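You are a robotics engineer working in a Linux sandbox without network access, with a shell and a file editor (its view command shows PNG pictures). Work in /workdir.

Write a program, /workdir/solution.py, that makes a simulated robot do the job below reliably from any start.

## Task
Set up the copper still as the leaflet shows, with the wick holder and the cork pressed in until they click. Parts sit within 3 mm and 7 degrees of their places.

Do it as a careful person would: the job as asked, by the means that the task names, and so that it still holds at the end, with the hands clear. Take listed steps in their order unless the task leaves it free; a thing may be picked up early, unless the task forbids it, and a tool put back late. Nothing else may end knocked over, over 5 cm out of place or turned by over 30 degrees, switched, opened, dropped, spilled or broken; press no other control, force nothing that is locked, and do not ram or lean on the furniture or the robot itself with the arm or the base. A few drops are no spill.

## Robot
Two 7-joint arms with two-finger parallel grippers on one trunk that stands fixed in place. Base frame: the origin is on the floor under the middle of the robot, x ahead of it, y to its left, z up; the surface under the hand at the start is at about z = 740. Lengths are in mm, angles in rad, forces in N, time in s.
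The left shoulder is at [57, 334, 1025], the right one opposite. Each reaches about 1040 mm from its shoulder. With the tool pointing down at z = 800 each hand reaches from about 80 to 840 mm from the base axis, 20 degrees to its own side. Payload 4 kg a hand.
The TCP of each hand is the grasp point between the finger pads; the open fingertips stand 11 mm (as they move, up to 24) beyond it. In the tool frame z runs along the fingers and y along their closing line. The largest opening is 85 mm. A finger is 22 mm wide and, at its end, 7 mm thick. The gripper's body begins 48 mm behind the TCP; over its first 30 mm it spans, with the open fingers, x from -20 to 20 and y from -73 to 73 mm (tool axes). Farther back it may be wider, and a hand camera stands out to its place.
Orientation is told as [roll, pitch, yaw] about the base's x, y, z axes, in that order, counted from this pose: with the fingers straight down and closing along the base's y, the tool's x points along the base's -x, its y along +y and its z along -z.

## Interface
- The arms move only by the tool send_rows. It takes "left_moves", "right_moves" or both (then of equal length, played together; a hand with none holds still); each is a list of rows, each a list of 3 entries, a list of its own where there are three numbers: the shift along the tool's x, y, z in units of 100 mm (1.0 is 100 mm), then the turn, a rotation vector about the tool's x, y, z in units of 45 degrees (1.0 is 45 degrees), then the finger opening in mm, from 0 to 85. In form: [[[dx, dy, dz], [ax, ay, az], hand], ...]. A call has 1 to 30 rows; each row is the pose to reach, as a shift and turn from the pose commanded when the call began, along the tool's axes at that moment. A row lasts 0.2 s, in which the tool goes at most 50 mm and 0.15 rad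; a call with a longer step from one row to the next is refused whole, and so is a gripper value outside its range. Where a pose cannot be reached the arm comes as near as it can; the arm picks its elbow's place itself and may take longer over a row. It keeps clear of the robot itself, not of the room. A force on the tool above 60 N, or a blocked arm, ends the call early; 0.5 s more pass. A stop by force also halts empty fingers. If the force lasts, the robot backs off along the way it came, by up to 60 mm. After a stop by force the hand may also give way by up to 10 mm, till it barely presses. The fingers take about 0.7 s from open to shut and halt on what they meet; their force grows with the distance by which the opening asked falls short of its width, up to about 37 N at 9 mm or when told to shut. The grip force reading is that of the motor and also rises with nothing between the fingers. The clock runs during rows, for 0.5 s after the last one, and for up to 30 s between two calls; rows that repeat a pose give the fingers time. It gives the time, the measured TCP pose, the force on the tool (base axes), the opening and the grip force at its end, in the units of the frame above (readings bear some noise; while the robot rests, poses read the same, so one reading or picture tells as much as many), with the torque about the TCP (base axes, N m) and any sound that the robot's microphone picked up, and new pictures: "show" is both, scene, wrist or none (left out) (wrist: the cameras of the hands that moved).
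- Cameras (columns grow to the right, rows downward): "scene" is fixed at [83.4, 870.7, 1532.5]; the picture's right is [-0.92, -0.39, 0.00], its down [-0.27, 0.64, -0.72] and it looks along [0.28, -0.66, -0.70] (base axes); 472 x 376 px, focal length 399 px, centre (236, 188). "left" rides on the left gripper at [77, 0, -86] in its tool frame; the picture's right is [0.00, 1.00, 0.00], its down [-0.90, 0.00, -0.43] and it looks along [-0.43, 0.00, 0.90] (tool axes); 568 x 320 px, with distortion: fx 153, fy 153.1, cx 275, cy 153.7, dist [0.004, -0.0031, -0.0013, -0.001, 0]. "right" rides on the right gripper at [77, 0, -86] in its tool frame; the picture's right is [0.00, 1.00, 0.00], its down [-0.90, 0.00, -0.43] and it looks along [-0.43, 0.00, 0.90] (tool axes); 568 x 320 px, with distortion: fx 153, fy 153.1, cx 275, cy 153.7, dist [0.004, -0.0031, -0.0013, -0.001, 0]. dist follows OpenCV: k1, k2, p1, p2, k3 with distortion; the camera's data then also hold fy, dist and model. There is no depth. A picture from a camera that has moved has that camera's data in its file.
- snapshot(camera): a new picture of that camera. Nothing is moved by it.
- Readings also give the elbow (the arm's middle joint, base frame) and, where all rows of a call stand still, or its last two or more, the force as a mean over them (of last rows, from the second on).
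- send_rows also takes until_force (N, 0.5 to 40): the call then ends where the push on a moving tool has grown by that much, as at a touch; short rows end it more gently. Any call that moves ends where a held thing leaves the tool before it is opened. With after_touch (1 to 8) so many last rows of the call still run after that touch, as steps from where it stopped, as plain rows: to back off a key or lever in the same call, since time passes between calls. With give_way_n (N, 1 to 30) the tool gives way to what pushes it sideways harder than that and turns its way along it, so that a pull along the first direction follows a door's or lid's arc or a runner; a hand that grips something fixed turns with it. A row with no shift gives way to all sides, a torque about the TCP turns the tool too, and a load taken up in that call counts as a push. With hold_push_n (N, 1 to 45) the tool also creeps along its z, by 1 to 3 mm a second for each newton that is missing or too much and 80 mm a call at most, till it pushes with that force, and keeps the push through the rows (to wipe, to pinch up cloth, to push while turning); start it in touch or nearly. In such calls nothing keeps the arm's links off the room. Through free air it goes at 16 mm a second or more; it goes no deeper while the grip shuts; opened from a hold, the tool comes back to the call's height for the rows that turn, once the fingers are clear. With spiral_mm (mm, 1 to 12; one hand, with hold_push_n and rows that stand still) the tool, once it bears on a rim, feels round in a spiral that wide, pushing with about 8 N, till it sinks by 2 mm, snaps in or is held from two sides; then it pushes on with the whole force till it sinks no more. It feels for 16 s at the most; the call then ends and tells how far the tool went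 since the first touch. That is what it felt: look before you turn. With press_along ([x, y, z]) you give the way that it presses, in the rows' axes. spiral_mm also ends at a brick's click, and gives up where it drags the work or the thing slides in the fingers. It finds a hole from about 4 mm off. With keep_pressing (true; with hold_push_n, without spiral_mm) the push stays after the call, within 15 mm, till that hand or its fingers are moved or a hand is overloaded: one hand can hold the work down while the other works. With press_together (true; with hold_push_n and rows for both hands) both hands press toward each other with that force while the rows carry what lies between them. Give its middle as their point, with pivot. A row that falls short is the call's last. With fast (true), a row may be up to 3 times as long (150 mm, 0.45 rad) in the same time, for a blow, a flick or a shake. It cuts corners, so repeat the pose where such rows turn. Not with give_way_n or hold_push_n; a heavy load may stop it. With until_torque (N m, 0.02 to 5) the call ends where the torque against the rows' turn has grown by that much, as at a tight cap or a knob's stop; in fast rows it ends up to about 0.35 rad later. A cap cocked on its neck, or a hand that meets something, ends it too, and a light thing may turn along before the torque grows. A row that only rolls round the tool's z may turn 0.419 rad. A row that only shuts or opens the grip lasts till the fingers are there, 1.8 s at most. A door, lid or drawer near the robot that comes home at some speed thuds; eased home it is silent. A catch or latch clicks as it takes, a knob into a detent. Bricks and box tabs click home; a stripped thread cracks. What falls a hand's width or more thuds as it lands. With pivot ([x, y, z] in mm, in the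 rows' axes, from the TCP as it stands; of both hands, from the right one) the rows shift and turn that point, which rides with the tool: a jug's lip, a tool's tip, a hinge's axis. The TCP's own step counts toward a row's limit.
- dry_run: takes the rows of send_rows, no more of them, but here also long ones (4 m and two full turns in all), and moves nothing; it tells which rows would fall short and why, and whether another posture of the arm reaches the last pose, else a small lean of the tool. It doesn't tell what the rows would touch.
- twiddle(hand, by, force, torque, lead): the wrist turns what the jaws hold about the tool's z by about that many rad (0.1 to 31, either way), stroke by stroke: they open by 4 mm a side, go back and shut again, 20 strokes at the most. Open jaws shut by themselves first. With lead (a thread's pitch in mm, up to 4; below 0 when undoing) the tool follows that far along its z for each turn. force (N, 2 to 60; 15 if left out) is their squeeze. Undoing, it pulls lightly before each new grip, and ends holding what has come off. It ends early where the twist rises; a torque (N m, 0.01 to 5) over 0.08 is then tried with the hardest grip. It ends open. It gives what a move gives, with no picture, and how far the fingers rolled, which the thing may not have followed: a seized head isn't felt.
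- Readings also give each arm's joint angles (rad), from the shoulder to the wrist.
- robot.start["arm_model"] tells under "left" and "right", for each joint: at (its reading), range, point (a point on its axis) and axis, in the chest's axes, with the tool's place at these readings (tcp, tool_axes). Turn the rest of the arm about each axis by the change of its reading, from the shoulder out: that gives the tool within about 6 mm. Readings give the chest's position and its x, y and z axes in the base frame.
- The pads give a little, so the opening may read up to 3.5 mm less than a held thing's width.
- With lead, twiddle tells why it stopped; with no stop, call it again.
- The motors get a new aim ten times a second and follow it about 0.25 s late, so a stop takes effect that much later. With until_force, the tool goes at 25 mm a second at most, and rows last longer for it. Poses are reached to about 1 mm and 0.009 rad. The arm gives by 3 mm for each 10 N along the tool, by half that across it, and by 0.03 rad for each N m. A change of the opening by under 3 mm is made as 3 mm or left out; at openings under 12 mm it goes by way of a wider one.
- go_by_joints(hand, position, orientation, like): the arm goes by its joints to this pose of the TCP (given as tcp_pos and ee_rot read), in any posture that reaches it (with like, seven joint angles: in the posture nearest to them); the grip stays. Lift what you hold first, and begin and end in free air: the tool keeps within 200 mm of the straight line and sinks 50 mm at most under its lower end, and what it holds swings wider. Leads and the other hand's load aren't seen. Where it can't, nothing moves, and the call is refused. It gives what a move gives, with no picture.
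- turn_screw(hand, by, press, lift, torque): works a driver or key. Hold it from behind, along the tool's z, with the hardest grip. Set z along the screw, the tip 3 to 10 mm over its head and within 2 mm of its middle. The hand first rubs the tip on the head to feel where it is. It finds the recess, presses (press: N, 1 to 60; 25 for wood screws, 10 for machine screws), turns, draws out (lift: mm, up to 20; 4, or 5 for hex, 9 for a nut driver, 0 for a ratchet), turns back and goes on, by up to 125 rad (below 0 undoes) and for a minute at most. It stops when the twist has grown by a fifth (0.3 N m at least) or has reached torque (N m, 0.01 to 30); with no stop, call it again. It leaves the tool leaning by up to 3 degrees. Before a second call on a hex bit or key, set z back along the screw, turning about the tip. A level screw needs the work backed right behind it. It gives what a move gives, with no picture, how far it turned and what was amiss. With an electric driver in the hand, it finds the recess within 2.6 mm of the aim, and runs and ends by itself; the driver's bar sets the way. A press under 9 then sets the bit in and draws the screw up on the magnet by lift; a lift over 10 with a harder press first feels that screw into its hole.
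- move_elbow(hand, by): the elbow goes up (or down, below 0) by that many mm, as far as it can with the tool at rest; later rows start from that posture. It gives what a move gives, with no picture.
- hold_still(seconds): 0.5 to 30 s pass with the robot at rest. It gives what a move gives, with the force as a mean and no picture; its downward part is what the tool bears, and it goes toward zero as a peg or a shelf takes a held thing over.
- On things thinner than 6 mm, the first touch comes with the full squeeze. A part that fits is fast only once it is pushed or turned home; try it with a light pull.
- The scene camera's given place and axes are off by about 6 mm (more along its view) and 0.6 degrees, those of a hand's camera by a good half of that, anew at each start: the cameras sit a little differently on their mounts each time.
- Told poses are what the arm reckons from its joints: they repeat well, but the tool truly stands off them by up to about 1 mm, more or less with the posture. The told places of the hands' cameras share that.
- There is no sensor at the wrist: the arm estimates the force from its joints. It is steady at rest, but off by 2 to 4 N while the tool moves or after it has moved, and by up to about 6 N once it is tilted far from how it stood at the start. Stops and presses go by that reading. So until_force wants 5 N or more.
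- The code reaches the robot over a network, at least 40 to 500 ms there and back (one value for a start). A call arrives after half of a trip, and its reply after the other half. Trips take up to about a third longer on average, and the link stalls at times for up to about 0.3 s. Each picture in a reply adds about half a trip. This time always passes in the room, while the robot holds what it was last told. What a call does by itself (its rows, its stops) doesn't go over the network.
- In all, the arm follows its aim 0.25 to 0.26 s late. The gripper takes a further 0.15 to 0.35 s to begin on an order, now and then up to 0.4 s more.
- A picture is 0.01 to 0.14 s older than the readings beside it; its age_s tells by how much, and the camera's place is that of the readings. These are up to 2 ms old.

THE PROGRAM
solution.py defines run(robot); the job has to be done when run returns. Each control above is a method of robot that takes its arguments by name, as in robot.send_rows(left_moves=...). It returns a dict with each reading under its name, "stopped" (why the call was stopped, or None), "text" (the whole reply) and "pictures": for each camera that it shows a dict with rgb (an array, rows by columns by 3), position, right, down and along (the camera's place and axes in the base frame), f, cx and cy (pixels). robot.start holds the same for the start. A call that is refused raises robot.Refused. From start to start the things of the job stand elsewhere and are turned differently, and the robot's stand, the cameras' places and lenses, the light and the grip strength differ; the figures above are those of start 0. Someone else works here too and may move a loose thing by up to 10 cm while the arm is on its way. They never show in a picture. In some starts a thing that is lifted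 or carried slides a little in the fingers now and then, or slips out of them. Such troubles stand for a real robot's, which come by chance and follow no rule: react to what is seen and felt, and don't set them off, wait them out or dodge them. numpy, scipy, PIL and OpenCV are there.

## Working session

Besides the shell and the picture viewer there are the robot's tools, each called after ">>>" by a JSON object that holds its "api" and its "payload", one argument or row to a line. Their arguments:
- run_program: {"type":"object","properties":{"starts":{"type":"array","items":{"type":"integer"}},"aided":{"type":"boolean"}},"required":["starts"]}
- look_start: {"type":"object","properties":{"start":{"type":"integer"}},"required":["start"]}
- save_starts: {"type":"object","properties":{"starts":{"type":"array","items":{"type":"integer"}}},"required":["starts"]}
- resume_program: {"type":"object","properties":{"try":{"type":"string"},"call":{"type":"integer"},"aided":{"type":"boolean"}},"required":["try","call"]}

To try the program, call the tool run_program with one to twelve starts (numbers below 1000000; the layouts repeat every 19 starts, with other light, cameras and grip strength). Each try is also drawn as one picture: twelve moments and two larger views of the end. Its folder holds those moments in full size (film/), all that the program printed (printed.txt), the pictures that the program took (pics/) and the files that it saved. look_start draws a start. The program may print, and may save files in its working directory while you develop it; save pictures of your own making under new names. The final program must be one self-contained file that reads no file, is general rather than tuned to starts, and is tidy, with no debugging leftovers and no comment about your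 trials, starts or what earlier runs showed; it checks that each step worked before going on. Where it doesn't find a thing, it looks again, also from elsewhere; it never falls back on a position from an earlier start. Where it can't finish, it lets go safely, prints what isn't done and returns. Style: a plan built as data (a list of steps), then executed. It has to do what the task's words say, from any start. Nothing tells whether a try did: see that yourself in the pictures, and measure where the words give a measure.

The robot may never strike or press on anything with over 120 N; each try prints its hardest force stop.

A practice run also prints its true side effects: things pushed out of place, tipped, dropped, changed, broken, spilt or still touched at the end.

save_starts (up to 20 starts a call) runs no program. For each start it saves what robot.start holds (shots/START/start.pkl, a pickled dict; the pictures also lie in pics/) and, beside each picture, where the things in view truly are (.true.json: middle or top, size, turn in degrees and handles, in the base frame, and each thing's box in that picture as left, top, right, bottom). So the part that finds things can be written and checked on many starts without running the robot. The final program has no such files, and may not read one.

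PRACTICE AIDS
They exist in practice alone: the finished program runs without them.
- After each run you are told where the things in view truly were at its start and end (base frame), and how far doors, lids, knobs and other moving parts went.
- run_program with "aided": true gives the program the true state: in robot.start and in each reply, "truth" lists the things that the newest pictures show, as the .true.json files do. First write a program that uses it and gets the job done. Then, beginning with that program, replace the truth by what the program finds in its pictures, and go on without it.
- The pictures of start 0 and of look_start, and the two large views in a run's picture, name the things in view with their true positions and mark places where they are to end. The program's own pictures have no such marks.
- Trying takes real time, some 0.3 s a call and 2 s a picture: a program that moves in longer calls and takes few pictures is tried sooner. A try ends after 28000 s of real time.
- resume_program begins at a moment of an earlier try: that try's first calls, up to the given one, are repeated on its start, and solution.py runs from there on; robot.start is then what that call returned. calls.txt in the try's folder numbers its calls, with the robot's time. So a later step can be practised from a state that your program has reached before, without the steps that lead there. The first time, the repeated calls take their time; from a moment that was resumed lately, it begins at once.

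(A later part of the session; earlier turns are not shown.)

```bash
cd /workdir; cat src/70_survey.py src/65_search.py; cat dev/rec.py dev/e7.py mk.sh
```

```text
# ---------------------------------------------------------------- getting to know the table

def best_fit(evidence, shots, shape, rest, period, outline=None, count=4):
    """Of a large shape's likeliest places the one where its edges fit best, as (quality, pose)."""
    found = [(0.0, None)]
    for score, place in evidence.matches(shape, rest, period, count):
        place, support = fit(outline or shape, place, shots, 15 * ON_TABLE + 0.1 * TURNING, spreads=(4, 3, 2, 1.5, 1))
        found.append((score + support, place))
    return max(found, key=lambda pair: pair[0])


class Crew:
    """Both hands, and what is known of the room."""

    def __init__(self, robot):
        self.link = Link(robot)
        self.hands = [Hand(self.link, "left"), Hand(self.link, "right")]
        self.hands[0].other, self.hands[1].other = self.hands[::-1]
        self.room = None
        self.fitted = []           # the parts that sit on the board
        self.unracked = set()      # those that have left their racks
        self.doubted = set()       # those that have been given up for lost before
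        self.haunts = {}           # for a part, the holes that it may have fallen into
        self.chance = np.random.default_rng(0)

    def others(self, thing):
        return [other for other in self.room.things.values() if other is not thing]

    def nearest(self, point):
        return sorted(self.hands, key=lambda hand: np.linalg.norm(point[:2] - hand.chain.shoulder[:2]))

    def overview(self):
        """Finds the table, the leaflet and the board from high above."""
        shots = [hand.look() for hand in self.hands]
        for hand in self.hands:
            hand.settle_elbow(hand.home)
            shots.append(hand.look())
        for slant in (0.6, 0.9, 0.3):
            self.know_table(Evidence(shots, (0, -1000), (1400, 1100), 6, 0).table())
            middle = self.room.table.mean(0)
            for hand in self.hands:
                shots.append(hand.look_at(np.r_[middle + (120, 130 * hand.side), TABLE + 60], 450, slant, -0.4 * hand.side))
            evidence = Evidence(shots, (0, -1000), (1400, 1100), 6, 110)
            self.know_table(evidence.table())
            evidence.rule_out(~evidence.inside(self.room.table))
            upright, leaflet = best_fit(evidence, shots, LEAFLET_FOOT, pose(yaw=-0.7) @ LEAFLET_REST, 1.4, LEAFLET)
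            flat, board = best_fit(evidence, shots, BOARD, np.eye(4), 2 * np.pi)
            note("overview", self.room.table.min(0).round(), self.room.table.max(0).round(), round(upright, 2), leaflet[:2, 3].round(), round(flat, 2), board[:2, 3].round(), round(np.degrees(yaw_of(board))))  # DEV
            if min(upright, flat) > 0.55:
                self.room.add(Thing("leaflet", LEAFLET, leaflet, 8))
                self.room.add(Thing("board", BOARD, board))
                self.room.floor = TABLE + TALLEST
                return
        raise Trouble("the board or the leaflet is not to be seen")

    def know_table(self, table):
        if table is None:
            raise Trouble("the table is not to be seen")
        self.room = Room(table)
        for hand in self.hands:
            hand.room = self.room

    def move_board(self, place):
        """The board is at this place, and with it all that sits on it."""
        board, place = self.room.things["board"], pose((*place[:2, 3], TABLE), yaw=yaw_of(place))
        for thing in (self.room.things[name] for name in self.fitted):
            thing.put(place @ inverse(board.pose) @ thing.pose)
        board.put(place)

    def find_board(self, hand):
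        """Finds the board anew, from high above."""
        board = self.room.things["board"]
        shots = [hand.look_at(board.middle, 420, slant) for slant in (0.0, 0.5)]
        evidence = Evidence(shots, board.middle[:2] - 330, board.middle[:2] + 330, 6, 110)
        quality, place = best_fit(evidence, shots, BOARD, np.eye(4), WHOLE)
        note("seek", "board", round(quality, 2), place[:2, 3] - board.pose[:2, 3]) if place is not None else 0  # DEV
        if quality < 0.55:
            raise Trouble("the board is not to be seen")
        self.move_board(place @ pose(yaw=np.pi * (place[:3, 0] @ board.pose[:3, 0] < 0)))

    def calibrate(self, hand):
        """Corrects how the hand's camera sits, by views of the board from several sides."""
        board = self.room.things["board"]
        for more in (0, 0.3, -0.3):
            bearing = np.arctan2(*(board.middle - hand.chain.shoulder)[1::-1]) + more
            shots = [hand.look_at(board.middle, 210, slant, bearing + hand.side * yaw)
                     for yaw, slant in ((0.6, 0.7), (1.6, 0.15), (3.0, 0.0), (4.4, 0.3), (5.5, 0.55))]
            fits = []
            for flip in (0, np.pi):
                hand.mount.fix = np.eye(4)
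                place, support = fit(BOARD, board.pose @ pose(yaw=flip), shots, 10 * ON_TABLE + 0.05 * TURNING,
                                     mount=hand.mount, spreads=(9, 7, 6, 5, 4, 3, 2, 1.5, 1, 1, 0.7))
                fits.append((support, place, hand.mount.fix))
            support, place, hand.mount.fix = max(fits, key=first)
            note("calibrate", [round(f[0], 2) for f in fits], place[:2, 3].round(1), hand.mount.fix[:3, 3].round(1), np.degrees(turn_vector(hand.mount.fix[:3, :3])).round(2))  # DEV
            if support > 0.5:
                self.move_board(place)
                return shots
            hand.mount.fix = np.eye(4)
            self.find_board(hand)
        raise Trouble(f"the {hand.name} camera's views of the board do not agree")

    def scan(self, hand, scatter=0.0):
        """Pictures from above of the hand's half of the table, from places that are scattered by so much."""
        low, high = self.room.table.min(0), self.room.table.max(0)
        leaflet, shots = self.room.things["leaflet"], []
        for column, y in enumerate((low[1] + high[1]) / 2 + hand.side * np.array([95, 290, 485])):
            for x in (low[0] + np.array([90, 275, 460]))[::1 if column % 2 else -1]:
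                target = np.r_[(x, y) + self.chance.uniform(-scatter, scatter, 2), TABLE + 20]
                behind, beside, _ = carry(inverse(pose(leaflet.pose[:3, 3], yaw=yaw_of(leaflet.pose))), target)
                if abs(beside) < 210 and behind > -40:
                    target[0] -= behind + 40
                shots.append(hand.look_at(target, 235))
        return shots

    def recognise(self, shots, anyhow, low=(0, -2000), high=(2000, 2000)):
        """Enters those of the missing things that these pictures show within a stretch of the table:
        in their usual rests, or else lying anyhow, which takes a close look."""
        room, known = self.room, self.room.things.values()
        evidence = Evidence(shots, np.maximum(low, room.table.min(0) - (50, 0)), np.minimum(high, room.table.max(0)),
                            2.5, TALLEST, known, room.table)
        if not anyhow:
            evidence.rule_out(evidence.inside(room.things["board"].body.points))
        racks = {name: racked(name, self.unracked) for name in room.missing if name in RACKS}
        for _, whole in identify(racks, evidence, shots, known):
            rack, parts = RACKS[whole.name]
            room.add(Thing(whole.name, rack, whole.pose))
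            for name in sorted(parts.keys() - self.unracked):
                room.add(Thing(name, KINDS[name].shape, whole.pose @ pose(parts[name])))
        loose = {name: KINDS[name] for name in room.missing if name in KINDS}
        if not anyhow:
            for _, thing in identify(loose, evidence, shots, known):
                room.add(thing)
            return
        guesses, tried = [], []
        for name, kind in loose.items():
            guesses += guesses_for(name, kind, evidence, shots, known, True)
            fits = [home_in(kind, place, shots, known) for place in self.haunts.get(name, ())]
            guesses += [(quality, Thing(name, kind.shape, place)) for quality, place in fits if quality > LIKELY]
        for _, thing in sorted(guesses, key=first, reverse=True):
            settled = [other for other in tried if other.name == thing.name or other in known]
            if thing.name in room.missing and len(tried) < 3 * len(loose) and not any(overlap(thing, o) for o in settled):
                note("seek", thing.name, round(_, 2), thing.middle, np.degrees(tilt_of(thing.pose)).round())  # DEV
                tried.append(thing)
                with contextlib.suppress(Trouble):
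                    self.examine(thing)

    def examine(self, thing):
        """Looks at a part from close by and from several sides to tell how it lies."""
        hand, kind = self.nearest(thing.middle)[0], KINDS[thing.name]
        bearing = np.arctan2(*(thing.middle - hand.chain.shoulder)[1::-1]) + self.chance.uniform(-0.4, 0.4)
        shots = [hand.look_at(thing.middle, 110 + thing.shape.reach, slant, bearing + hand.side * yaw)
                 for slant, yaw in ((0.65, 0.7), (0.0, 2.0), (0.65, 3.6))]
        haunts = [place for place in self.haunts.get(thing.name, ())
                  if np.linalg.norm(carry(place, thing.shape.middle) - thing.middle) < thing.shape.reach]
        quality, place = lie_of(kind, [thing.pose, *haunts], shots, self.others(thing))
        note("examine", thing.name, round(quality, 2), carry(place, thing.shape.middle), "moved", carry(place, thing.shape.middle) - thing.middle, "tilt", np.degrees([tilt_of(thing.pose), tilt_of(place), np.arccos(min(1, place[:3, 2] @ thing.pose[:3, 2]))]).round(), show=[(thing.name, place)], shots=3, before=thing.pose)  # DEV
        if quality < SURE - 0.03:
            self.room.lose(thing)
            raise Trouble(f"the {thing.name} is not where it seemed to be")
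        thing.put(place)
        self.room.add(thing)

    def rack_of(self, name):
        """The name of the rack that a part still stands in, or else its own."""
        return next((rack for rack, (_, parts) in RACKS.items() if name in parts.keys() - self.unracked), name)

    def lose(self, thing):
        """Gives a thing up for lost; the first time, together with the rack that it stands in."""
        if thing.name in self.doubted:
            self.unracked.add(thing.name)
        self.doubted.add(thing.name)
        whole = self.room.things[self.rack_of(thing.name)]
        for name in [name for name in self.room.things if self.rack_of(name) == whole.name]:
            del self.room.things[name]
        self.room.lose(whole)

    def take_stock(self, shots):
        """Gives up for lost what one of these pictures shows not to be in its place on the table."""
        for name in [name for name in [*RACKS, *LOOSE] if name not in [*self.fitted, *self.doubted]]:
            thing = self.room.things.get(name)
            if thing and any(gone_from(shot, thing, self.others(thing)) for shot in shots):
                self.lose(thing)

    def seek(self):
        """Looks for the missing things: round where they were, then all over the table."""
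        room = self.room
        for name, around in list(room.missing.items()):
            if around is None or name not in room.missing:
                continue
            hand, bearing = self.nearest(around)[0], self.chance.uniform(0, WHOLE)
            offsets = [(0, 0, 0), *(turn(UP * bearing) @ offset for offset in thirds(80))]
            shots = [hand.look_at(np.r_[(around + offset)[:2], TABLE + 20], 235) for offset in offsets]
            self.take_stock(shots)
            self.recognise(shots, True, around[:2] - 220, around[:2] + 220)
        for scatter in (30, 60):
            if room.missing:
                self.recognise([shot for hand in self.hands for shot in self.scan(hand, scatter)], True)
        note("TROUBLE", "not found", *room.missing) if room.missing else 0  # DEV
        room.missing, room.floor = {}, TABLE + 15

    def survey(self):
        """Finds all that is on the table."""
        self.overview()
        shots = [shot for hand in self.hands[::-1] for shot in self.calibrate(hand) + self.scan(hand)]
        self.room.missing = dict.fromkeys([*RACKS, *LOOSE])
        self.recognise(shots, False)
        self.take_stock(shots)


# ---------------------------------------------------------------- telling the parts apart

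ON_TABLE = np.array([1, 1, 0, 0, 0, 0])
TURNING = np.array([0, 0, 0, 0, 0, 1])
FAINT, LIKELY, SURE, PLAIN = 0.22, 0.33, 0.45, 0.68      # qualities of a match


def home_in(kind, place, shots, hiders, leans=False):
    """From a rough place of a part that rests, or else leans, to the true one; returns the quality (up to 1) and the pose."""
    shape, turns = kind.shape, kind.period_at(place) > 0
    shots = best_views(shots, carry(place, shape.points), 3)
    suits, place = slide(shape, place, shots, 6 + shape.reach / 4, hiders)
    if suits < 0.15:
        return 0.0, place
    if turns:
        centre = carry(place, shape.centre)
        place = max((slide(shape, moved(place, TURNING * yaw * min(0.3, 12 / shape.reach), centre), shots, 5, hiders)
                     for yaw in (-1, -0.5, 0, 0.5, 1)), key=first)[1]
    slack = 4 * ON_TABLE + 0.15 * TURNING * turns + leans * np.array([0, 0, 6, 0.2, 0.2, 0])
    place, support = fit(shape, place, shots, slack, hiders, (4, 3) * leans + (2.5, 2, 1.5, 1, 1))
    return (support + slide(shape, place, shots, 0, hiders)[0]) / 2, place


def fit_widely(shape, place, shots, hiders, turns, span):
    """Fits a shape to pictures, the first from above.  As like edges lie side by side, it also starts from turns
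    and from shifts by up to the span.  Returns the pose, at the height that it had, and the share of edges that fit."""
    middle = carry(place, shape.middle)

    def tried(start):
        found, support = fit(shape, start, shots, (3, 3, 2, 0, 0, 0.1 * turns), hiders)
        ray = carry(found, shape.middle) - shots[0].eye      # a picture tells the way to a thing better than how far it is
        level = shifted(found, ray / ray[2] * (place - found)[2, 3])
        far = np.linalg.norm(carry(level, shape.middle) - middle)
        return support + 0.3 * slide(shape, found, shots, 0, hiders)[0] - 0.06 * far / span, level, support

    ring = [np.array([np.cos(a), np.sin(a), 0, 0, 0, 0]) for a in np.arange(6) * np.pi / 3]
    twists = [TURNING * yaw * min(0.2, 9 / shape.reach) for yaw in (-3, -2, -1, 1, 2, 3) if turns]
    best = tried(place)
    for motions in ([span * way for way in ring], twists, [span / 2 * way for way in ring], twists[2:4]):
        start = best[1]
        best = max([best, *(tried(moved(start, motion, carry(start, shape.centre))) for motion in motions)], key=first)
    return best[1:]


def ground_at(spot, things):
    """The height of the table at a spot, or of the wooden block that stands there."""
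    for thing in wooden_and_other(things)[0]:
        block, local = thing.shape.blocks[0], carry(inverse(thing.pose), spot)
        if (local > block.low)[:2].all() and (local < block.high)[:2].all():
            return TABLE + block.high[2]
    return TABLE


def poses_at(kind, rests, spot, shots, hiders, count=3):
    """The few ways of resting with its centre near a spot that suit the pictures best."""
    shots, tried = best_views(shots, spot + kind.shape.points - kind.shape.centre, 2), []
    for rest in rests:
        for yaw in np.arange(0, kind.period_at(rest) + 0.01, min(0.55, 20 / kind.shape.reach)):
            place = pose(yaw=yaw) @ rest
            place[:3, 3] += np.r_[(spot - carry(place, kind.shape.centre))[:2], ground_at(spot, hiders)]
            tried.append(slide(kind.shape, place, shots, 6 + kind.shape.reach / 3, hiders))
            if len(tried) > 3 and max(tried, key=first)[0] < 0:
                break
    return [place for _, place in sorted(tried, key=first)[-count:]]


def guesses_for(name, kind, evidence, shots, hiders, anyhow=False):
    """Places where a part may be, in one of its usual rests or else anyhow, as (quality, thing)."""
    places, rests = [], kind.rests if anyhow else kind.usual
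    for rest in rests:
        places += [place for score, place in evidence.matches(kind.shape, rest, kind.period_at(rest), 3) if score > 0.04]
    spots = []
    for centre in [carry(place, kind.shape.centre) for place in places] + evidence.spots(2 + anyhow):
        if all(np.linalg.norm((centre - spot)[:2]) > max(12, kind.shape.reach / 2) for spot in spots):
            spots.append(centre)
    if anyhow or kind.shape.reach < 40 and len(rests) > 1:
        places += [place for spot in spots for place in poses_at(kind, rests, spot, shots, hiders)]
    else:
        places += [moved(place, TURNING * np.pi, carry(place, kind.shape.centre))
                   for place in places if kind.period_at(place) > THIRD]
    fits = [home_in(kind, place, shots, hiders) for place in places]
    guesses = [(quality, Thing(name, kind.shape, place)) for quality, place in fits if quality > (FAINT if anyhow else LIKELY)]
    taken = wooden_and_other(hiders)[1] if anyhow else hiders
    return [guess for guess in guesses if not any(overlap(guess[1], other) for other in taken)]


def lie_of(kind, places, shots, hiders):
    """How a part lies that close views show at about the first of these places, as (quality, pose)."""
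    def ranked(starts, leans=False):
        fits = [home_in(kind, start, shots, hiders, leans) for start in starts]
        return sorted((((2 * quality + coincidence(kind.shape, place, shots, hiders)) / 3 - 0.045 * leans, place)
                       for quality, place in fits), key=first, reverse=True)

    spot = carry(places[0], kind.shape.centre)
    found = ranked([*places, *(place for rest in kind.rests for place in poses_at(kind, [rest], spot, shots, hiders, 2))])
    found = ranked([moved(place, TURNING * yaw, carry(place, kind.shape.centre))
                    for _, place in found[:4] for yaw in (0, np.pi)])[0]
    if found[0] < PLAIN:
        spot = carry(found[1], kind.shape.centre)
        leaning = ranked([found[1], places[0], *poses_at(kind, kind.leanings, spot, shots, hiders, 6)], True)[0]
        note("leaning", round(found[0], 2), round(leaning[0], 2))  # DEV
        found = max(found, leaning, key=first)
    return found


def overlap(one, other):
    """Whether the middle of the smaller of two things lies within the larger one, seen from above."""
    small, large = sorted((one, other), key=lambda thing: thing.shape.reach)
    hull = cv2.convexHull(np.ascontiguousarray(large.body.points[:, :2]))
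    return cv2.pointPolygonTest(hull, tuple(map(float, small.middle[:2])), True) > -2


def identify(kinds, evidence, shots, known):
    """Finds parts of these named kinds one by one, the surest first; returns them as (quality, thing)."""
    found, guesses, known = [], {}, list(known)
    while True:
        missing = [name for name in kinds if all(name != thing.name for _, thing in found)]
        for name in missing:
            if name not in guesses:
                guesses[name] = guesses_for(name, kinds[name], evidence, shots, known)
        if not any(guesses[name] for name in missing):
            return found
        found.append(max((guess for name in missing for guess in guesses[name]), key=first))
        known.append(found[-1][1])
        known[-1].q = (found[-1][0], sorted([(round(g[0], 2), g[1].name) for n in missing for g in guesses[n] if overlap(g[1], known[-1]) and (g[1].name != known[-1].name or g[1].pose[:3, 2] @ known[-1].pose[:3, 2] < 0.9 or 'rack' in g[1].name and g[1].pose[:3, 0] @ known[-1].pose[:3, 0] < 0.9)])[-1:])  # DEV
        evidence.rule_out(evidence.inside(known[-1].body.points))
        guesses = {name: [guess for guess in guesses[name] if not overlap(guess[1], known[-1])] for name in missing}
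        if max((guess[0] for rest in guesses.values() for guess in rest), default=0) < SURE + 0.1:
            guesses = {name: rest for name, rest in guesses.items() if rest and max(rest, key=first)[0] > SURE}


def gone_from(shot, thing, hiders):
    """Whether a picture has a good view of a thing's place and does not show it there."""
    points, way = carry(thing.pose, thing.shape.points[::7]), shot.eye - thing.middle
    if np.linalg.norm(way) > 200 + 5 * thing.shape.reach or unit(way)[2] < 0.6:
        return False
    if (shot.sees(shot.project(points)) & ~hidden(points, shot.eye, hiders)).mean() < 0.7:
        return False
    return slide(thing.shape, thing.pose, [shot], 5, hiders)[0] < 0.05


import pickle as _pk, time as _time
np.set_printoptions(precision=1, suppress=True, linewidth=200, floatmode='fixed')
_REC=[None]
class Rec:
    """records all calls"""
    def __init__(s,robot):
        s._r=robot;s.start=robot.start;s.Refused=robot.Refused;s.tag='';s.f=open('log.pkl','wb');s.last=robot.start;s.n=0;s.put(('start',{},robot.start));_REC[0]=s;s.crew=None;s.txt=open('notes.txt','w')
    def put(s,x): _pk.dump(x,s.f);s.f.flush()
    def __getattr__(s,n):
        f=getattr(s._r,n)
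        def g(**kw):
            t=_time.time();r=f(**kw);r['real']=_time.time()-t;r['tag']=s.tag;s.n+=1
            if 'left_tcp_pos' not in r: s.put((n,kw,{**{k:v for k,v in s.last.items() if k.startswith(('left_','right_','t'))},**r,'noread':1}))
            else: s.last=r;s.put((n,kw,r))
            return r
        return g
def state_of(c):
    return dict(fix={h.name:h.mount.fix for h in c.hands},table=c.room.table,things={k:t.pose for k,t in c.room.things.items()},opening={h.name:h.opening for h in c.hands},home={h.name:h.is_parked for h in c.hands},loads={h.name:(h.load.name,h.hold,c.plan.hold.pivot) for h in c.hands if h.load})
def note(*a,**k):
    s=_REC[0]
    if not s: return
    line=' '.join(str(x) for x in (s.n,)+a);print(line,file=s.txt,flush=True)
    if a[0] in('TROUBLE','seek','END','slip'): print(line)
    s.put(('note',dict(k,line=line,what=a[0],state=state_of(s.crew) if s.crew and s.crew.room else None),{}))
def said(r): return [l for l in r["text"].split("\n") if not l.startswith(("left_", "right_", "chest", "t:","left j","right j"))]
import os as _os
_K=int((_os.getcwd().split('start')+['0'])[1]);_rng=np.random.default_rng(_K)
def OFFSET(): return np.zeros(3)


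_run=run
def run(robot):
    import traceback
    t0=_time.process_time();rec=Rec(robot);init=Builder.__init__;sv=Builder.survey
    def i2(s,r): init(s,r);rec.crew=s
    def s2(s): sv(s);note('END','survey cpu',round(_time.process_time()-t0),set(LOOSE)-set(s.room.things) or '')
    Builder.__init__=i2;Builder.survey=s2
    try: _run(rec)
    except Exception as e: note('END',repr(e),traceback.format_exc())
    note('END','fitted',len(rec.crew.fitted),'cpu',round(_time.process_time()-t0),'t',rec.last['t'])
#!/bin/bash
cd /workdir; cat src/*.py dev/rec.py "$@" > solution.py; python3 -m py_compile solution.py
```

```bash
cd /workdir; cat t74.py; cat all24.sh; cat t24.py | head -80; cat t54.py | head -40
```

```text
# fallen parts on the fake robot: python3 t74.py seed regex
from t24 import *
import re
seed=int(sys.argv[1]);rng=np.random.default_rng(seed);nt.loud=False
for i,st in enumerate(PLAN):
  if not re.search(sys.argv[2],st.part) or st.part in LEGS[1:]: continue
  kind=KINDS[st.part]
  for rest in kind.rests[1:]:
    k=int(rng.integers(19));f,c=prep(k);R=c.room
    for s in PLAN[:i]: R.things[s.part].put(c.nominal(s.part));c.fitted.append(s.part);c.unracked.add(s.part)
    th=R.things[st.part];c.unracked.add(st.part);tree=cKDTree(np.vstack([b.points[:,:2] for b in R.bodies([th])]));o=th.middle.copy()
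    while 1:
        P=pose(yaw=rng.uniform(0,WHOLE))@rest;P=shifted(P,np.r_[o[:2]+rng.normal(0,50,2)-carry(P,th.shape.centre)[:2],TABLE]);th.put(P)
        d=tree.query(th.body.points[:,:2])[0].min()
        if d>3 and R.wall_clearance(th.body.points)>0 and th.middle[0]>R.table[:,0].min()+15: break
    nt.log=[];t=time.time();ok='ok'
    try: c.carry_out(st)
    except (Trouble,KeyError) as e: ok='FAILED'
    print(st.part,round(np.degrees(np.arctan2(rest[2,1],rest[2,2]))),'L%d gap %.0f wall %.0f'%(k,d,R.wall_clearance(carry(P,th.shape.points))),ok,'%.0fs'%(time.time()-t),*dict.fromkeys(nt.log),flush=True)
export OMP_NUM_THREADS=1 OPENBLAS_NUM_THREADS=1; (timeout 1500 python3 t24.py 0 1 2 3 4 5 6 7 8 > o1.txt 2>&1 &  timeout 1500 python3 t24.py 9 10 11 12 13 14 15 16 17 18 > o2.txt 2>&1; wait); cat o1.txt o2.txt
# dry run of motion on the fake robot (no vision)
from t20 import *
import vt,fake,t20
G=Builder.carry_out.__globals__
G['fit']=lambda shape,place,*a,**k:(place,.7);G['fit_widely']=lambda shape,place,*a,**k:(place,.7);G['home_in']=lambda kind,place,*a,**k:(.7,place);G['slip_of']=lambda *a:None;G['gone_from']=lambda *a:False
G['Shot']=lambda pic,tool,gap,mount,h:type('S',(),{'tool':tool})
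def settle(kind,P):
    sh=kind.shape;c=carry(P,sh.centre)
    if any(abs(r[2,:3]-P[2,:3]).max()<.02 for r in kind.rests) or not kind.period and any(abs(tilt_of(r)-tilt_of(P))<.02 for r in kind.rests): return P
    if kind.period: 
        if tilt_of(P)<kind.brink: r=kind.rests[0]
        else: r=min(kind.rests[1:],key=lambda r:abs(tilt_of(r)-tilt_of(P)))
    else:
        t=tilt_of(P);h=lambda t:carry(tipped(sh,t),sh.centre)[2];d=.02 if h(t+.02)<h(t) else -.02
        while h(t+d)<h(t): t+=d
        r=min(kind.rests,key=lambda r:abs(tilt_of(r)-t))
    Q=pose(yaw=np.arctan2(P[1,2],P[0,2])-np.arctan2(r[1,2],r[0,2]))@r
    return shifted(Q,np.r_[(c-carry(Q,sh.centre))[:2],TABLE])
G['lie_of']=lambda kind,places,*a:(.7,settle(kind,places[0]))
def nt(*a,**k):
    if a[0]=='STEP': nt.s=a[1]
    if a[0]=='plan': nt.log.append(f"{a[1]}[{a[3].sum():.1f} {a[5][0]:.0f}/{a[5][1]:.0f} w{a[7]:.0f}]")
    if a[0]=='plan' and nt.loud and (a[1] and nt.s!='wick holder' or nt.s=='coil' or a[3].sum()>6): print('  ',nt.s,nt.log[-1])
    if a[0]=='TROUBLE':
        import traceback;e=a[1];nt.n+=1;nt.log.append(str(e))
        if nt.loud: print('  ',nt.s,*a[1:],[(x.name,x.lineno) for x in traceback.extract_tb(e.__traceback__)][2:] if isinstance(e,Exception) else '')
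    if nt.n>2: raise KeyError
nt.loud=True;nt.log=[]
G['note']=nt
G['said']=lambda r:''
def prep(k):
    f,c=setup(k);c.__class__=Builder;c.plan=None;c.relayed=set();nt.n=0
    f.r['left_force']=f.r['right_force']=[0,0,0];f.r['stopped']=None;f.r['left_torque']=f.r['right_torque']=[0,0,0]
    for h in c.hands: h.settle_elbow(h.home)
    def pick(thing,plan): f.width=plan.hold.width;Builder.pick(c,thing,plan)
    def lower(hand,tool,depth,enough,beyond=5): hand.feel_to(tool,5,9);c.link.clicks+=k%2;return 0
    def press(hand,thing): Builder.press(c,hand,thing);c.link.clicks+=1
    c.pick=pick;c.lower=lower;c.press=press
    return f,c
if __name__=='__main__':
  for k in map(int,sys.argv[1:]):
    f,c=prep(k);t=time.time()
    try:
        for st in PLAN: c.carry_out(st)
        c.withdraw()
    except (Trouble,KeyError) as e: print('  ',st.part,'FAILED',[h.aim[:3,3].round() for h in c.hands])
    print(k,f.n,'calls',round(f.t),'sim s',round(time.time()-t),'cpu','elbow',getattr(f,'elb',0),flush=True)
from vt import *
for run in sys.argv[1:]:
 for d in sorted(glob.glob(f'runs/{run}_*')):
  log=readlog(d[5:]);n=0;step='';last=None;pick=None
  for name,k,r in log:
    if name=='note':
        if k['what']=='STEP': step=k['line'].split(' ',2)[2]
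        if k['what']=='gripped' or k['line'].split()[1:3]==['hold','gripped']: pick=last
        continue
    n+=name!='start'
    if 'left the tool' in (r.get('stopped') or '') or 'thud' in str(r.get('heard')):
        h='left' if 'left_moves' in k or k.get('hand')=='left' else 'right'
        print(d[5:],n,step,name,(r['stopped'] or '')[8:70],r.get('heard'),'from pick',np.round(np.subtract(r[h+'_tcp_pos'],pick[h+'_tcp_pos'])) if pick else '','z',round(r[h+'_tcp_pos'][2]),'dt',round(r['t']-pick['t'],1) if pick else '')
    if name!='snapshot': last=r
```

```bash
cd /workdir; ./mk.sh dev/e7.py; timeout 560 ./all24.sh 2>&1 | tail -70
```

```text
timeout: failed to run command ‘./all24.sh’: Permission denied
```

```bash
cd /workdir; export OMP_NUM_THREADS=1 OPENBLAS_NUM_THREADS=1; (timeout 500 python3 t24.py 13 2 > o1.txt 2>&1 &  timeout 500 python3 t24.py 9 5 > o2.txt 2>&1; wait); cat o1.txt o2.txt
```

```text
   coil [2.3 33/57 w18]
13 540 calls 902 sim s 50 cpu elbow 9
   coil [2.5 19/72 w18]
2 550 calls 817 sim s 49 cpu elbow 1
   coil [2.4 18/72 w18]
9 477 calls 714 sim s 40 cpu elbow 2
   coil relay90[1.1 9/6 w42]
   coil [2.5 18/72 w18]
5 559 calls 880 sim s 65 cpu elbow 7
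```

```bash
cd /workdir; export OMP_NUM_THREADS=1 OPENBLAS_NUM_THREADS=1; rm -rf src_017; cp -r src src_017; nohup nice -n 19 bash -c 'for s in 11 12 13 14; do python3 t74.py $s "^(can|tripod|boiler|pipe|cork|wick)"; done' > o3.txt 2>&1 &
echo started
```

```text
started
```

>>> {"api": "run_program", "payload": {
  "starts": [200,201,202,203,204,205,206,207]
}}

```text
start 200: the program ran to its end; ended at 1678 s after 904 calls; force stops 0; side effects: none; picture: runs/017_start200/film.png
truly, at the start (base frame, mm): still board middle [650.0, -80.0, 756.0], turned -90.0 degrees; spirit lamp middle [492.0, 143.0, 753.0], turned -107.0 degrees; iron leg middle [499.0, 61.0, 786.0], turned -90.0 degrees; iron leg middle [499.0, 14.0, 786.0], turned -90.0 degrees; iron leg middle [500.0, -33.0, 786.0], turned -90.0 degrees; trivet ring middle [672.0, 241.0, 746.0], turned -168.0 degrees; copper boiler middle [833.0, 234.0, 774.0], turned -143.0 degrees; sieve plate middle [601.0, 128.0, 748.0], turned -108.0 degrees; copper column middle [489.0, 410.0, 768.0], turned 9.0 degrees; lavender basket middle [540.0, 270.0, 763.0], turned 91.0 degrees; onion dome middle [446.0, 271.0, 770.0], turned -101.0 degrees; blue flask middle [547.0, -308.0, 765.0], turned 5.0 degrees; small funnel middle [456.0, 53.0, 756.0], turned 72.0 degrees; cooler tripod middle [437.0, -381.0, 786.0], turned 149.0 degrees; cooler can middle [647.0, -359.0, 787.0], turned -94.0 degrees; cooling coil middle [624.0, -569.0, 761.0], turned -15.0 degrees
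truly, at the end (base frame, mm): still board middle [650.0, -80.0, 756.0], turned -90.0 degrees; spirit lamp middle [649.0, -18.0, 771.0], turned -116.0 degrees; iron leg middle [702.0, -17.0, 792.0], turned -30.0 degrees; iron leg middle [624.0, 27.0, 792.0], turned -101.0 degrees; trivet ring middle [659.0, -17.0, 818.0], turned -90.0 degrees; copper boiler middle [651.0, -18.0, 850.0], turned -163.0 degrees; copper column middle [651.0, -18.0, 903.0], turned -121.0 degrees; onion dome middle [651.0, -18.0, 951.0], turned 97.0 degrees; blue flask middle [650.0, -152.0, 783.0], turned 25.0 degrees; cooler tripod middle [646.0, -158.0, 804.0], turned 150.0 degrees; cooler can middle [649.0, -153.0, 889.0], turned -74.0 degrees; cooler lid middle [648.0, -152.0, 939.0], turned 16.0 degrees; swan neck pipe middle [650.0, -84.0, 978.0], turned -91.0 degrees; thermometer middle [448.0, -183.0, 756.0], turned -1.0 degrees; bored cork middle [652.0, -18.0, 1010.0], turned 38.0 degrees
76 END survey cpu 38 
580 slip 0.05 [-26.8   0.0   7.0] 29.0
580 TROUBLE the dome has swung in the fingers
580 TROUBLE put back 
583 slip 0.59 [26.8  0.0  7.0] -29.0
583 TROUBLE the dome has swung in the fingers
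583 TROUBLE put back 
709 TROUBLE the cork does not click
711 TROUBLE the cork got out of place
804 TROUBLE not found cork
894 seek cork 0.42 [ 650.7  -18.8 1009.0] 0.0
901 TROUBLE not found cork
Given up, as the cork is not to be found. Not fitted: cork, thermometer
904 END fitted 18 cpu 194 t 1678.0

start 201: the program ran to its end; ended at 1471 s after 781 calls; force stops 0; side effects: none; picture: runs/017_start201/film.png
truly, at the start (base frame, mm): still board middle [529.0, 113.0, 756.0], turned -4.0 degrees; spirit lamp middle [329.0, 407.0, 753.0], turned 104.0 degrees; iron leg middle [345.0, 265.0, 786.0], turned -88.0 degrees; iron leg middle [347.0, 218.0, 786.0], turned -88.0 degrees; iron leg middle [349.0, 171.0, 786.0], turned -88.0 degrees; trivet ring middle [625.0, 538.0, 746.0], turned 13.0 degrees; copper boiler middle [656.0, 356.0, 774.0], turned -11.0 degrees; sieve plate middle [545.0, 388.0, 748.0], turned -99.0 degrees; copper column middle [461.0, 268.0, 768.0], turned -68.0 degrees; lavender basket middle [321.0, 498.0, 763.0], turned -159.0 degrees; onion dome middle [439.0, 575.0, 770.0], turned -12.0 degrees; blue flask middle [467.0, -32.0, 765.0], turned 87.0 degrees; small funnel middle [276.0, -126.0, 756.0], turned 122.0 degrees; cooler tripod middle [423.0, -237.0, 786.0], turned -141.0 degrees; cooler can middle [423.0, -118.0, 787.0], turned 59.0 degrees; cooling coil middle [683.0, -249.0, 761.0], turned 163.0 degrees
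truly, at the end (base frame, mm): still board middle [529.0, 113.0, 756.0], turned -4.0 degrees; trivet ring middle [468.0, 126.0, 818.0], turned -4.0 degrees; copper boiler middle [467.0, 118.0, 850.0], turned -41.0 degrees; copper column middle [467.0, 118.0, 903.0], turned -87.0 degrees; onion dome middle [468.0, 118.0, 951.0], turned -73.0 degrees; blue flask middle [601.0, 109.0, 783.0], turned 136.0 degrees; cooler tripod middle [607.0, 105.0, 804.0], turned -123.0 degrees; cooler can middle [601.0, 108.0, 889.0], turned 86.0 degrees; cooling coil middle [602.0, 109.0, 895.0], turned 91.0 degrees; cooler lid middle [601.0, 108.0, 939.0], turned -165.0 degrees; swan neck pipe middle [534.0, 113.0, 978.0], turned -4.0 degrees; thermometer middle [468.0, 118.0, 1014.0], turned -115.0 degrees; bored cork middle [468.0, 118.0, 1009.0], turned 135.0 degrees
79 END survey cpu 36 
453 slip 0.01 [-2.2  0.0 -4.5] 0.0
498 TROUBLE the lid slipped out of the fingers
511 seek lid 0.8 [ 313.6 -216.3  749.8] 0.0
556 slip 0.11 [ 0.0 -0.0 -5.0] 0.0
637 TROUBLE the right arm was stopped: stopped in row 4 (right hand): the arm was blocked (upper arm on something outside); the commanded pose is now the measured one
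639 TROUBLE put back 
680 TROUBLE the cork got out of place
691 seek cork 0.74 [ 426.6 -151.5  751.0] 0.0
The still is set up.
781 END fitted 20 cpu 196 t 1470.7

start 202: the program ran to its end; ended at 1330 s after 681 calls; force stops 0; side effects: none; picture: runs/017_start202/film.png
truly, at the start (base frame, mm): still board middle [520.0, 24.0, 756.0], turned -81.0 degrees; spirit lamp middle [616.0, 216.0, 753.0], turned 135.0 degrees; iron leg middle [394.0, 129.0, 786.0], turned -91.0 degrees; iron leg middle [393.0, 82.0, 786.0], turned -91.0 degrees; iron leg middle [392.0, 35.0, 786.0], turned -91.0 degrees; trivet ring middle [608.0, 497.0, 746.0], turned 50.0 degrees; copper boiler middle [569.0, 332.0, 774.0], turned 177.0 degrees; sieve plate middle [363.0, 380.0, 748.0], turned 92.0 degrees; copper column middle [462.0, 385.0, 768.0], turned -159.0 degrees; lavender basket middle [397.0, 507.0, 763.0], turned -129.0 degrees; onion dome middle [427.0, 259.0, 770.0], turned 144.0 degrees; blue flask middle [413.0, -510.0, 765.0], turned -58.0 degrees; small funnel middle [328.0, -187.0, 756.0], turned -25.0 degrees; cooler tripod middle [463.0, -241.0, 786.0], turned -68.0 degrees; cooler can middle [507.0, -451.0, 787.0], turned -8.0 degrees; cooling coil middle [499.0, -314.0, 761.0], turned -172.0 degrees
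truly, at the end (base frame, mm): still board middle [520.0, 24.0, 756.0], turned -81.0 degrees; iron leg middle [477.0, 126.0, 792.0], turned -91.0 degrees; iron leg middle [492.0, 37.0, 792.0], turned -101.0 degrees; trivet ring middle [506.0, 93.0, 818.0], turned 39.0 degrees; copper boiler middle [510.0, 87.0, 850.0], turned 147.0 degrees; copper column middle [510.0, 87.0, 903.0], turned -158.0 degrees; onion dome middle [510.0, 87.0, 951.0], turned 125.0 degrees; blue flask middle [531.0, -47.0, 783.0], turned -97.0 degrees; cooler tripod middle [538.0, -46.0, 804.0], turned -81.0 degrees; cooler can middle [531.0, -47.0, 889.0], turned 42.0 degrees; cooler lid middle [531.0, -47.0, 939.0], turned 137.0 degrees; swan neck pipe middle [521.0, 21.0, 978.0], turned -81.0 degrees; thermometer middle [511.0, 87.0, 1014.0], turned -179.0 degrees
82 END survey cpu 34 
331 TROUBLE the tripod got out of place
339 seek tripod 0.66 [ 401.0 -220.5  786.0] 0.0
The still is set up.
681 END fitted 20 cpu 160 t 1330.0

start 203: the program ran to its end; ended at 1241 s after 630 calls; force stops 0; side effects: none; picture: runs/017_start203/film.png
truly, at the start (base frame, mm): still board middle [658.0, 105.0, 756.0], turned -100.0 degrees; spirit lamp middle [524.0, 459.0, 753.0], turned -9.0 degrees; iron leg middle [489.0, 277.0, 786.0], turned -93.0 degrees; iron leg middle [487.0, 230.0, 786.0], turned -93.0 degrees; iron leg middle [485.0, 184.0, 786.0], turned -93.0 degrees; trivet ring middle [789.0, 512.0, 746.0], turned 104.0 degrees; copper boiler middle [734.0, 335.0, 774.0], turned -115.0 degrees; sieve plate middle [507.0, 375.0, 748.0], turned 156.0 degrees; copper column middle [641.0, 460.0, 768.0], turned 62.0 degrees; lavender basket middle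 [518.0, 536.0, 763.0], turned -112.0 degrees; onion dome middle [613.0, 341.0, 770.0], turned -81.0 degrees; blue flask middle [523.0, -333.0, 765.0], turned 81.0 degrees; small funnel middle [645.0, -297.0, 756.0], turned 1.0 degrees; cooler tripod middle [512.0, -205.0, 786.0], turned 152.0 degrees; cooler can middle [603.0, -383.0, 787.0], turned -27.0 degrees; cooling coil middle [704.0, -139.0, 761.0], turned -31.0 degrees
truly, at the end (base frame, mm): still board middle [656.0, 108.0, 756.0], turned -98.0 degrees; spirit lamp middle [665.0, 170.0, 771.0], turned -44.0 degrees; iron leg middle [716.0, 162.0, 792.0], turned -58.0 degrees; iron leg middle [692.0, 296.0, 748.0], turned -133.0 degrees; iron leg middle [633.0, 128.0, 792.0], turned -110.0 degrees; trivet ring middle [660.0, 162.0, 812.0], turned 147.0 degrees; copper boiler middle [734.0, 335.0, 774.0], turned -115.0 degrees; sieve plate middle [507.0, 375.0, 748.0], turned 156.0 degrees; copper column middle [641.0, 460.0, 768.0], turned 62.0 degrees; lavender basket middle [518.0, 536.0, 763.0], turned -112.0 degrees; onion dome middle [613.0, 341.0, 770.0], turned -81.0 degrees; blue flask middle [647.0, 37.0, 783.0], turned 112.0 degrees; small funnel middle [646.0, 37.0, 812.0], turned 99.0 degrees; cooler tripod middle [512.0, -205.0, 786.0], turned 152.0 degrees; cooler can middle [603.0, -383.0, 787.0], turned -27.0 degrees; cooling coil middle [704.0, -139.0, 761.0], turned -31.0 degrees
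77 END survey cpu 36 
147 TROUBLE the wick holder got out of place
159 seek wick holder 0.65 [804.4  66.7 749.0] 90.0
380 TROUBLE the trivet does not go in
382 TROUBLE put back 
408 TROUBLE the trivet does not go in
410 TROUBLE put back 
412 slip 0.42 [  0.1   0.0 -14.0] 0.0
414 slip 0.05 [  0.1  -0.0 -11.0] 0.0
432 slip 0.04 [  0.0   0.0 -11.0] 0.0
448 TROUBLE the trivet does not sit in its place
539 TROUBLE not found trivet
626 TROUBLE not found trivet
Given up, as the trivet is not to be found. Not fitted: trivet, tripod, boiler, can, sieve, coil, column, lid, basket, dome, pipe, cork, thermometer
630 END fitted 7 cpu 159 t 1240.8

start 204: the program ran to its end; ended at 1183 s after 636 calls; force stops 0; side effects: none; picture: runs/017_start204/film.png
truly, at the start (base frame, mm): still board middle [589.0, -30.0, 756.0], turned 93.0 degrees; spirit lamp middle [355.0, 173.0, 753.0], turned -121.0 degrees; iron leg middle [346.0, 64.0, 786.0], turned -98.0 degrees; iron leg middle [340.0, 17.0, 786.0], turned -98.0 degrees; iron leg middle [334.0, -29.0, 786.0], turned -98.0 degrees; trivet ring middle [613.0, 396.0, 746.0], turned -47.0 degrees; copper boiler middle [568.0, 224.0, 774.0], turned -18.0 degrees; sieve plate middle [339.0, 322.0, 748.0], turned -69.0 degrees; copper column middle [442.0, 218.0, 768.0], turned 14.0 degrees; lavender basket middle [482.0, 494.0, 763.0], turned 105.0 degrees; onion dome middle [443.0, 63.0, 770.0], turned -28.0 degrees; blue flask middle [487.0, -479.0, 765.0], turned 156.0 degrees; small funnel middle [367.0, -372.0, 756.0], turned -176.0 degrees; cooler tripod middle [444.0, -225.0, 786.0], turned -141.0 degrees; cooler can middle [672.0, -337.0, 787.0], turned -157.0 degrees; cooling coil middle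 [376.0, -505.0, 761.0], turned 98.0 degrees
truly, at the end (base frame, mm): still board middle [589.0, -30.0, 756.0], turned 93.0 degrees; spirit lamp middle [593.0, -93.0, 771.0], turned -161.0 degrees; iron leg middle [541.0, -95.0, 792.0], turned -118.0 degrees; trivet ring middle [597.0, -84.0, 818.0], turned -26.0 degrees; copper boiler middle [594.0, -92.0, 850.0], turned -48.0 degrees; copper column middle [595.0, -92.0, 903.0], turned -26.0 degrees; onion dome middle [595.0, -93.0, 951.0], turned -56.0 degrees; blue flask middle [584.0, 41.0, 783.0], turned -145.0 degrees; cooler tripod middle [588.0, 36.0, 804.0], turned -147.0 degrees; cooler can middle [584.0, 41.0, 889.0], turned -117.0 degrees; cooler lid middle [585.0, 41.0, 939.0], turned -8.0 degrees; swan neck pipe middle [590.0, -27.0, 978.0], turned 95.0 degrees; thermometer middle [595.0, -94.0, 1014.0], turned 31.0 degrees
76 END survey cpu 36 
487 slip 0.23 [ 0.0  0.0 -6.0] 0.0
492 TROUBLE the basket does not go in
493 TROUBLE put back 
The still is set up.
636 END fitted 20 cpu 141 t 1183.0

start 205: the program ran to its end; ended at 1644 s after 857 calls; force stops 0; side effects: none; picture: runs/017_start205/film.png
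truly, at the start (base frame, mm): still board middle [596.0, -42.0, 756.0], turned -84.0 degrees; spirit lamp middle [375.0, 139.0, 753.0], turned -167.0 degrees; iron leg middle [441.0, 173.0, 786.0], turned -90.0 degrees; iron leg middle [441.0, 126.0, 786.0], turned -90.0 degrees; iron leg middle [441.0, 79.0, 786.0], turned -90.0 degrees; trivet ring middle [700.0, 361.0, 746.0], turned -90.0 degrees; copper boiler middle [602.0, 201.0, 774.0], turned 104.0 degrees; sieve plate middle [440.0, 453.0, 748.0], turned -111.0 degrees; copper column middle [551.0, 328.0, 768.0], turned -20.0 degrees; lavender basket middle [445.0, 274.0, 763.0], turned 43.0 degrees; onion dome middle [742.0, -49.0, 770.0], turned 18.0 degrees; blue flask middle [755.0, -202.0, 765.0], turned 61.0 degrees; small funnel middle [377.0, 49.0, 756.0], turned -60.0 degrees; cooler tripod middle [577.0, -248.0, 786.0], turned 150.0 degrees; cooler can middle [447.0, -221.0, 787.0], turned 75.0 degrees; cooling coil middle [762.0, -563.0, 760.0], turned 127.0 degrees
truly, at the end (base frame, mm): still board middle [596.0, -42.0, 756.0], turned -84.0 degrees; spirit lamp middle [590.0, 20.0, 771.0], turned -177.0 degrees; iron leg middle [559.0, 62.0, 792.0], turned -100.0 degrees; iron leg middle [568.0, -28.0, 792.0], turned -110.0 degrees; trivet ring middle [599.0, 20.0, 818.0], turned -84.0 degrees; copper boiler middle [591.0, 20.0, 850.0], turned 84.0 degrees; copper column middle [592.0, 20.0, 903.0], turned -50.0 degrees; onion dome middle [593.0, 19.0, 951.0], turned 28.0 degrees; blue flask middle [604.0, -114.0, 783.0], turned 101.0 degrees; small funnel middle [604.0, -113.0, 812.0], turned -90.0 degrees; cooler tripod middle [601.0, -121.0, 804.0], turned 156.0 degrees; cooler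 can middle [604.0, -115.0, 889.0], turned 76.0 degrees; cooler lid middle [604.0, -115.0, 939.0], turned -46.0 degrees; swan neck pipe middle [598.0, -47.0, 978.0], turned -86.0 degrees; thermometer middle [593.0, 19.0, 1014.0], turned -49.0 degrees; wick holder middle [590.0, 20.0, 790.0], turned -159.0 degrees
76 END survey cpu 53 
292 TROUBLE the trivet slipped out of the fingers
302 seek trivet 0.55 [690.3 365.3 745.9] 0.0
321 TROUBLE the trivet slipped out of the fingers
331 seek trivet 0.54 [695.4 374.7 745.9] 0.0
451 TROUBLE the sieve slipped out of the fingers
461 seek sieve 0.83 [468.9 362.0 748.5] 0.0
485 TROUBLE the sieve does not go in
487 TROUBLE put back 
543 TROUBLE the coil slipped out of the fingers
555 seek coil 0.55 [ 763.5 -560.2  760.5] 90.0
615 slip 0.26 [14.0  0.0  0.0] 0.0
666 TROUBLE the lid slipped out of the fingers
676 seek lid 0.82 [ 559.5 -365.1  749.8] 0.0
The still is set up.
857 END fitted 20 cpu 250 t 1643.5

start 206: the program ran to its end; ended at 1458 s after 675 calls; force stops 0; side effects: none; picture: runs/017_start206/film.png
truly, at the start (base frame, mm): still board middle [580.0, 88.0, 756.0], turned -92.0 degrees; spirit lamp middle [640.0, 312.0, 753.0], turned -20.0 degrees; iron leg middle [447.0, 160.0, 786.0], turned -87.0 degrees; iron leg middle [449.0, 113.0, 786.0], turned -87.0 degrees; iron leg middle [452.0, 67.0, 786.0], turned -87.0 degrees; trivet ring middle [757.0, 527.0, 746.0], turned -115.0 degrees; copper boiler middle [769.0, 292.0, 774.0], turned -97.0 degrees; sieve plate middle [524.0, 456.0, 748.0], turned -84.0 degrees; copper column middle [609.0, 424.0, 768.0], turned 37.0 degrees; lavender basket middle [761.0, 405.0, 763.0], turned -30.0 degrees; onion dome middle [431.0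, 379.0, 770.0], turned 131.0 degrees; blue flask middle [596.0, -278.0, 765.0], turned 97.0 degrees; small funnel middle [389.0, -216.0, 756.0], turned 142.0 degrees; cooler tripod middle [558.0, -165.0, 786.0], turned -173.0 degrees; cooler can middle [658.0, -412.0, 787.0], turned 142.0 degrees; cooling coil middle [741.0, -267.0, 761.0], turned -178.0 degrees
truly, at the end (base frame, mm): still board middle [580.0, 88.0, 756.0], turned -92.0 degrees; spirit lamp middle [583.0, 150.0, 771.0], turned -40.0 degrees; iron leg middle [558.0, 196.0, 792.0], turned -47.0 degrees; iron leg middle [555.0, 106.0, 792.0], turned -97.0 degrees; trivet ring middle [578.0, 143.0, 818.0], turned 149.0 degrees; copper boiler middle [583.0, 150.0, 850.0], turned -117.0 degrees; copper column middle [583.0, 150.0, 903.0], turned 7.0 degrees; onion dome middle [583.0, 150.0, 951.0], turned 101.0 degrees; blue flask middle [577.0, 16.0, 783.0], turned 117.0 degrees; cooler tripod middle [574.0, 9.0, 804.0], turned 148.0 degrees; cooler can middle [577.0, 15.0, 889.0], turned -179.0 degrees; cooler lid middle [577.0, 15.0, 939.0], turned 77.0 degrees; swan neck pipe middle [580.0, 83.0, 978.0], turned -93.0 degrees; thermometer middle [584.0, 149.0, 1014.0], turned -125.0 degrees
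77 END survey cpu 36 
449 slip 0.03 [82.1 -0.0 36.3] -48.0
449 TROUBLE the coil has swung in the fingers
449 TROUBLE put back 
477 slip 0.03 [5.0 0.0 0.0] 0.0
The still is set up.
675 END fitted 20 cpu 155 t 1458.1

start 207: the program ran to its end; ended at 1897 s after 796 calls; force stops 0; side effects: none; picture: runs/017_start207/film.png
truly, at the start (base frame, mm): still board middle [528.0, -35.0, 756.0], turned -91.0 degrees; spirit lamp middle [281.0, -113.0, 753.0], turned -161.0 degrees; iron leg middle [349.0, 111.0, 786.0], turned -90.0 degrees; iron leg middle [349.0, 64.0, 786.0], turned -90.0 degrees; iron leg middle [349.0, 17.0, 786.0], turned -90.0 degrees; trivet ring middle [655.0, 359.0, 746.0], turned 126.0 degrees; copper boiler middle [636.0, 197.0, 774.0], turned 60.0 degrees; sieve plate middle [488.0, 446.0, 748.0], turned -180.0 degrees; copper column middle [374.0, 420.0, 768.0], turned 177.0 degrees; lavender basket middle [320.0, 276.0, 763.0], turned 20.0 degrees; onion dome middle [445.0, 306.0, 770.0], turned -146.0 degrees; blue flask middle [296.0, -271.0, 765.0], turned -93.0 degrees; small funnel middle [636.0, -132.0, 756.0], turned 96.0 degrees; cooler tripod middle [468.0, -277.0, 786.0], turned 30.0 degrees; cooler can middle [328.0, -430.0, 787.0], turned -172.0 degrees; cooling coil middle [639.0, -279.0, 761.0], turned -10.0 degrees
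truly, at the end (base frame, mm): still board middle [528.0, -35.0, 756.0], turned -91.0 degrees; iron leg middle [503.0, 72.0, 792.0], turned -99.0 degrees; iron leg middle [502.0, -18.0, 792.0], turned -80.0 degrees; trivet ring middle [524.0, 33.0, 818.0], turned 30.0 degrees; copper boiler middle [528.0, 25.0, 850.0], turned 44.0 degrees; sieve plate middle [528.0, 25.0, 879.0], turned 80.0 degrees; copper column middle [374.0, 420.0, 768.0], turned 177.0 degrees; lavender basket middle [320.0, 276.0, 763.0], turned 20.0 degrees; onion dome middle [445.0, 306.0, 770.0], turned -146.0 degrees; blue flask middle [527.0, -108.0, 783.0], turned -63.0 degrees; cooler tripod middle [523.0, -102.0, 804.0], turned 29.0 degrees; cooler can middle [527.0, -108.0, 889.0], turned -75.0 degrees; cooling coil middle [680.0, -284.0, 763.0], turned -56.0 degrees; cooler lid middle [368.0, -568.0, 750.0], turned 56.0 degrees; swan neck pipe middle [618.0, -296.0, 764.0], turned -94.0 degrees; thermometer middle [372.0, -239.0, 749.0], turned 93.0 degrees
77 END survey cpu 36 
147 slip 0.01 [ 5.0  0.0 -0.0] 0.0
290 TROUBLE the trivet slipped out of the fingers
300 seek trivet 0.55 [655.8 355.3 745.9] 0.0
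318 TROUBLE the trivet slipped out of the fingers
319 TROUBLE the left arm was stopped: stopped in row 1 (left hand): the held thing left the tool; the commanded pose is now the measured one
329 seek trivet 0.54 [662.7 369.7 745.9] 0.0
426 TROUBLE the can slipped out of the fingers
436 seek can 0.69 [ 303.9 -526.7  769.3] 90.0
466 slip 0.5 [62.0  0.0 27.4] -48.0
466 TROUBLE the can has swung in the fingers
467 TROUBLE put back 
471 slip 0.49 [39.0  0.0  9.6] -28.0
471 TROUBLE the can has swung in the fingers
472 TROUBLE put back 
474 slip 0.27 [28.3  0.0  4.9] -20.0
474 TROUBLE the can has swung in the fingers
475 TROUBLE put back 
523 TROUBLE the can got out of place
537 seek lid 0.81 [ 368.7 -569.6  749.8] 0.0
546 seek can 0.56 [ 261.6 -516.7  769.3] 90.0
561 TROUBLE the right arm was stopped: stopped in row 6 (right hand): the arm was blocked (upper arm on something outside); the commanded pose is now the measured one
589 slip 0.63 [67.9  0.0 32.8] -52.0
589 TROUBLE the can has swung in the fingers
590 TROUBLE put back 
683 TROUBLE there is no way to take the coil
690 TROUBLE there is no way to take the coil
696 TROUBLE there is no way to take the coil
703 TROUBLE there is no way to take the coil
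714 TROUBLE the coil lies otherwise than it seemed
720 TROUBLE there is no way to take the coil
727 TROUBLE there is no way to take the coil
733 TROUBLE there is no way to take the coil
739 TROUBLE there is no way to take the coil
746 TROUBLE there is no way to take the coil
761 TROUBLE the coil slipped out of the fingers
771 seek coil 0.46 [ 647.0 -277.8  760.5] 90.0
793 TROUBLE the fingers did not get the coil
Given up, as the fingers did not get the coil. Not fitted: coil, column, lid, basket, dome, pipe, cork, thermometer
796 END fitted 12 cpu 785 t 1897.2
```

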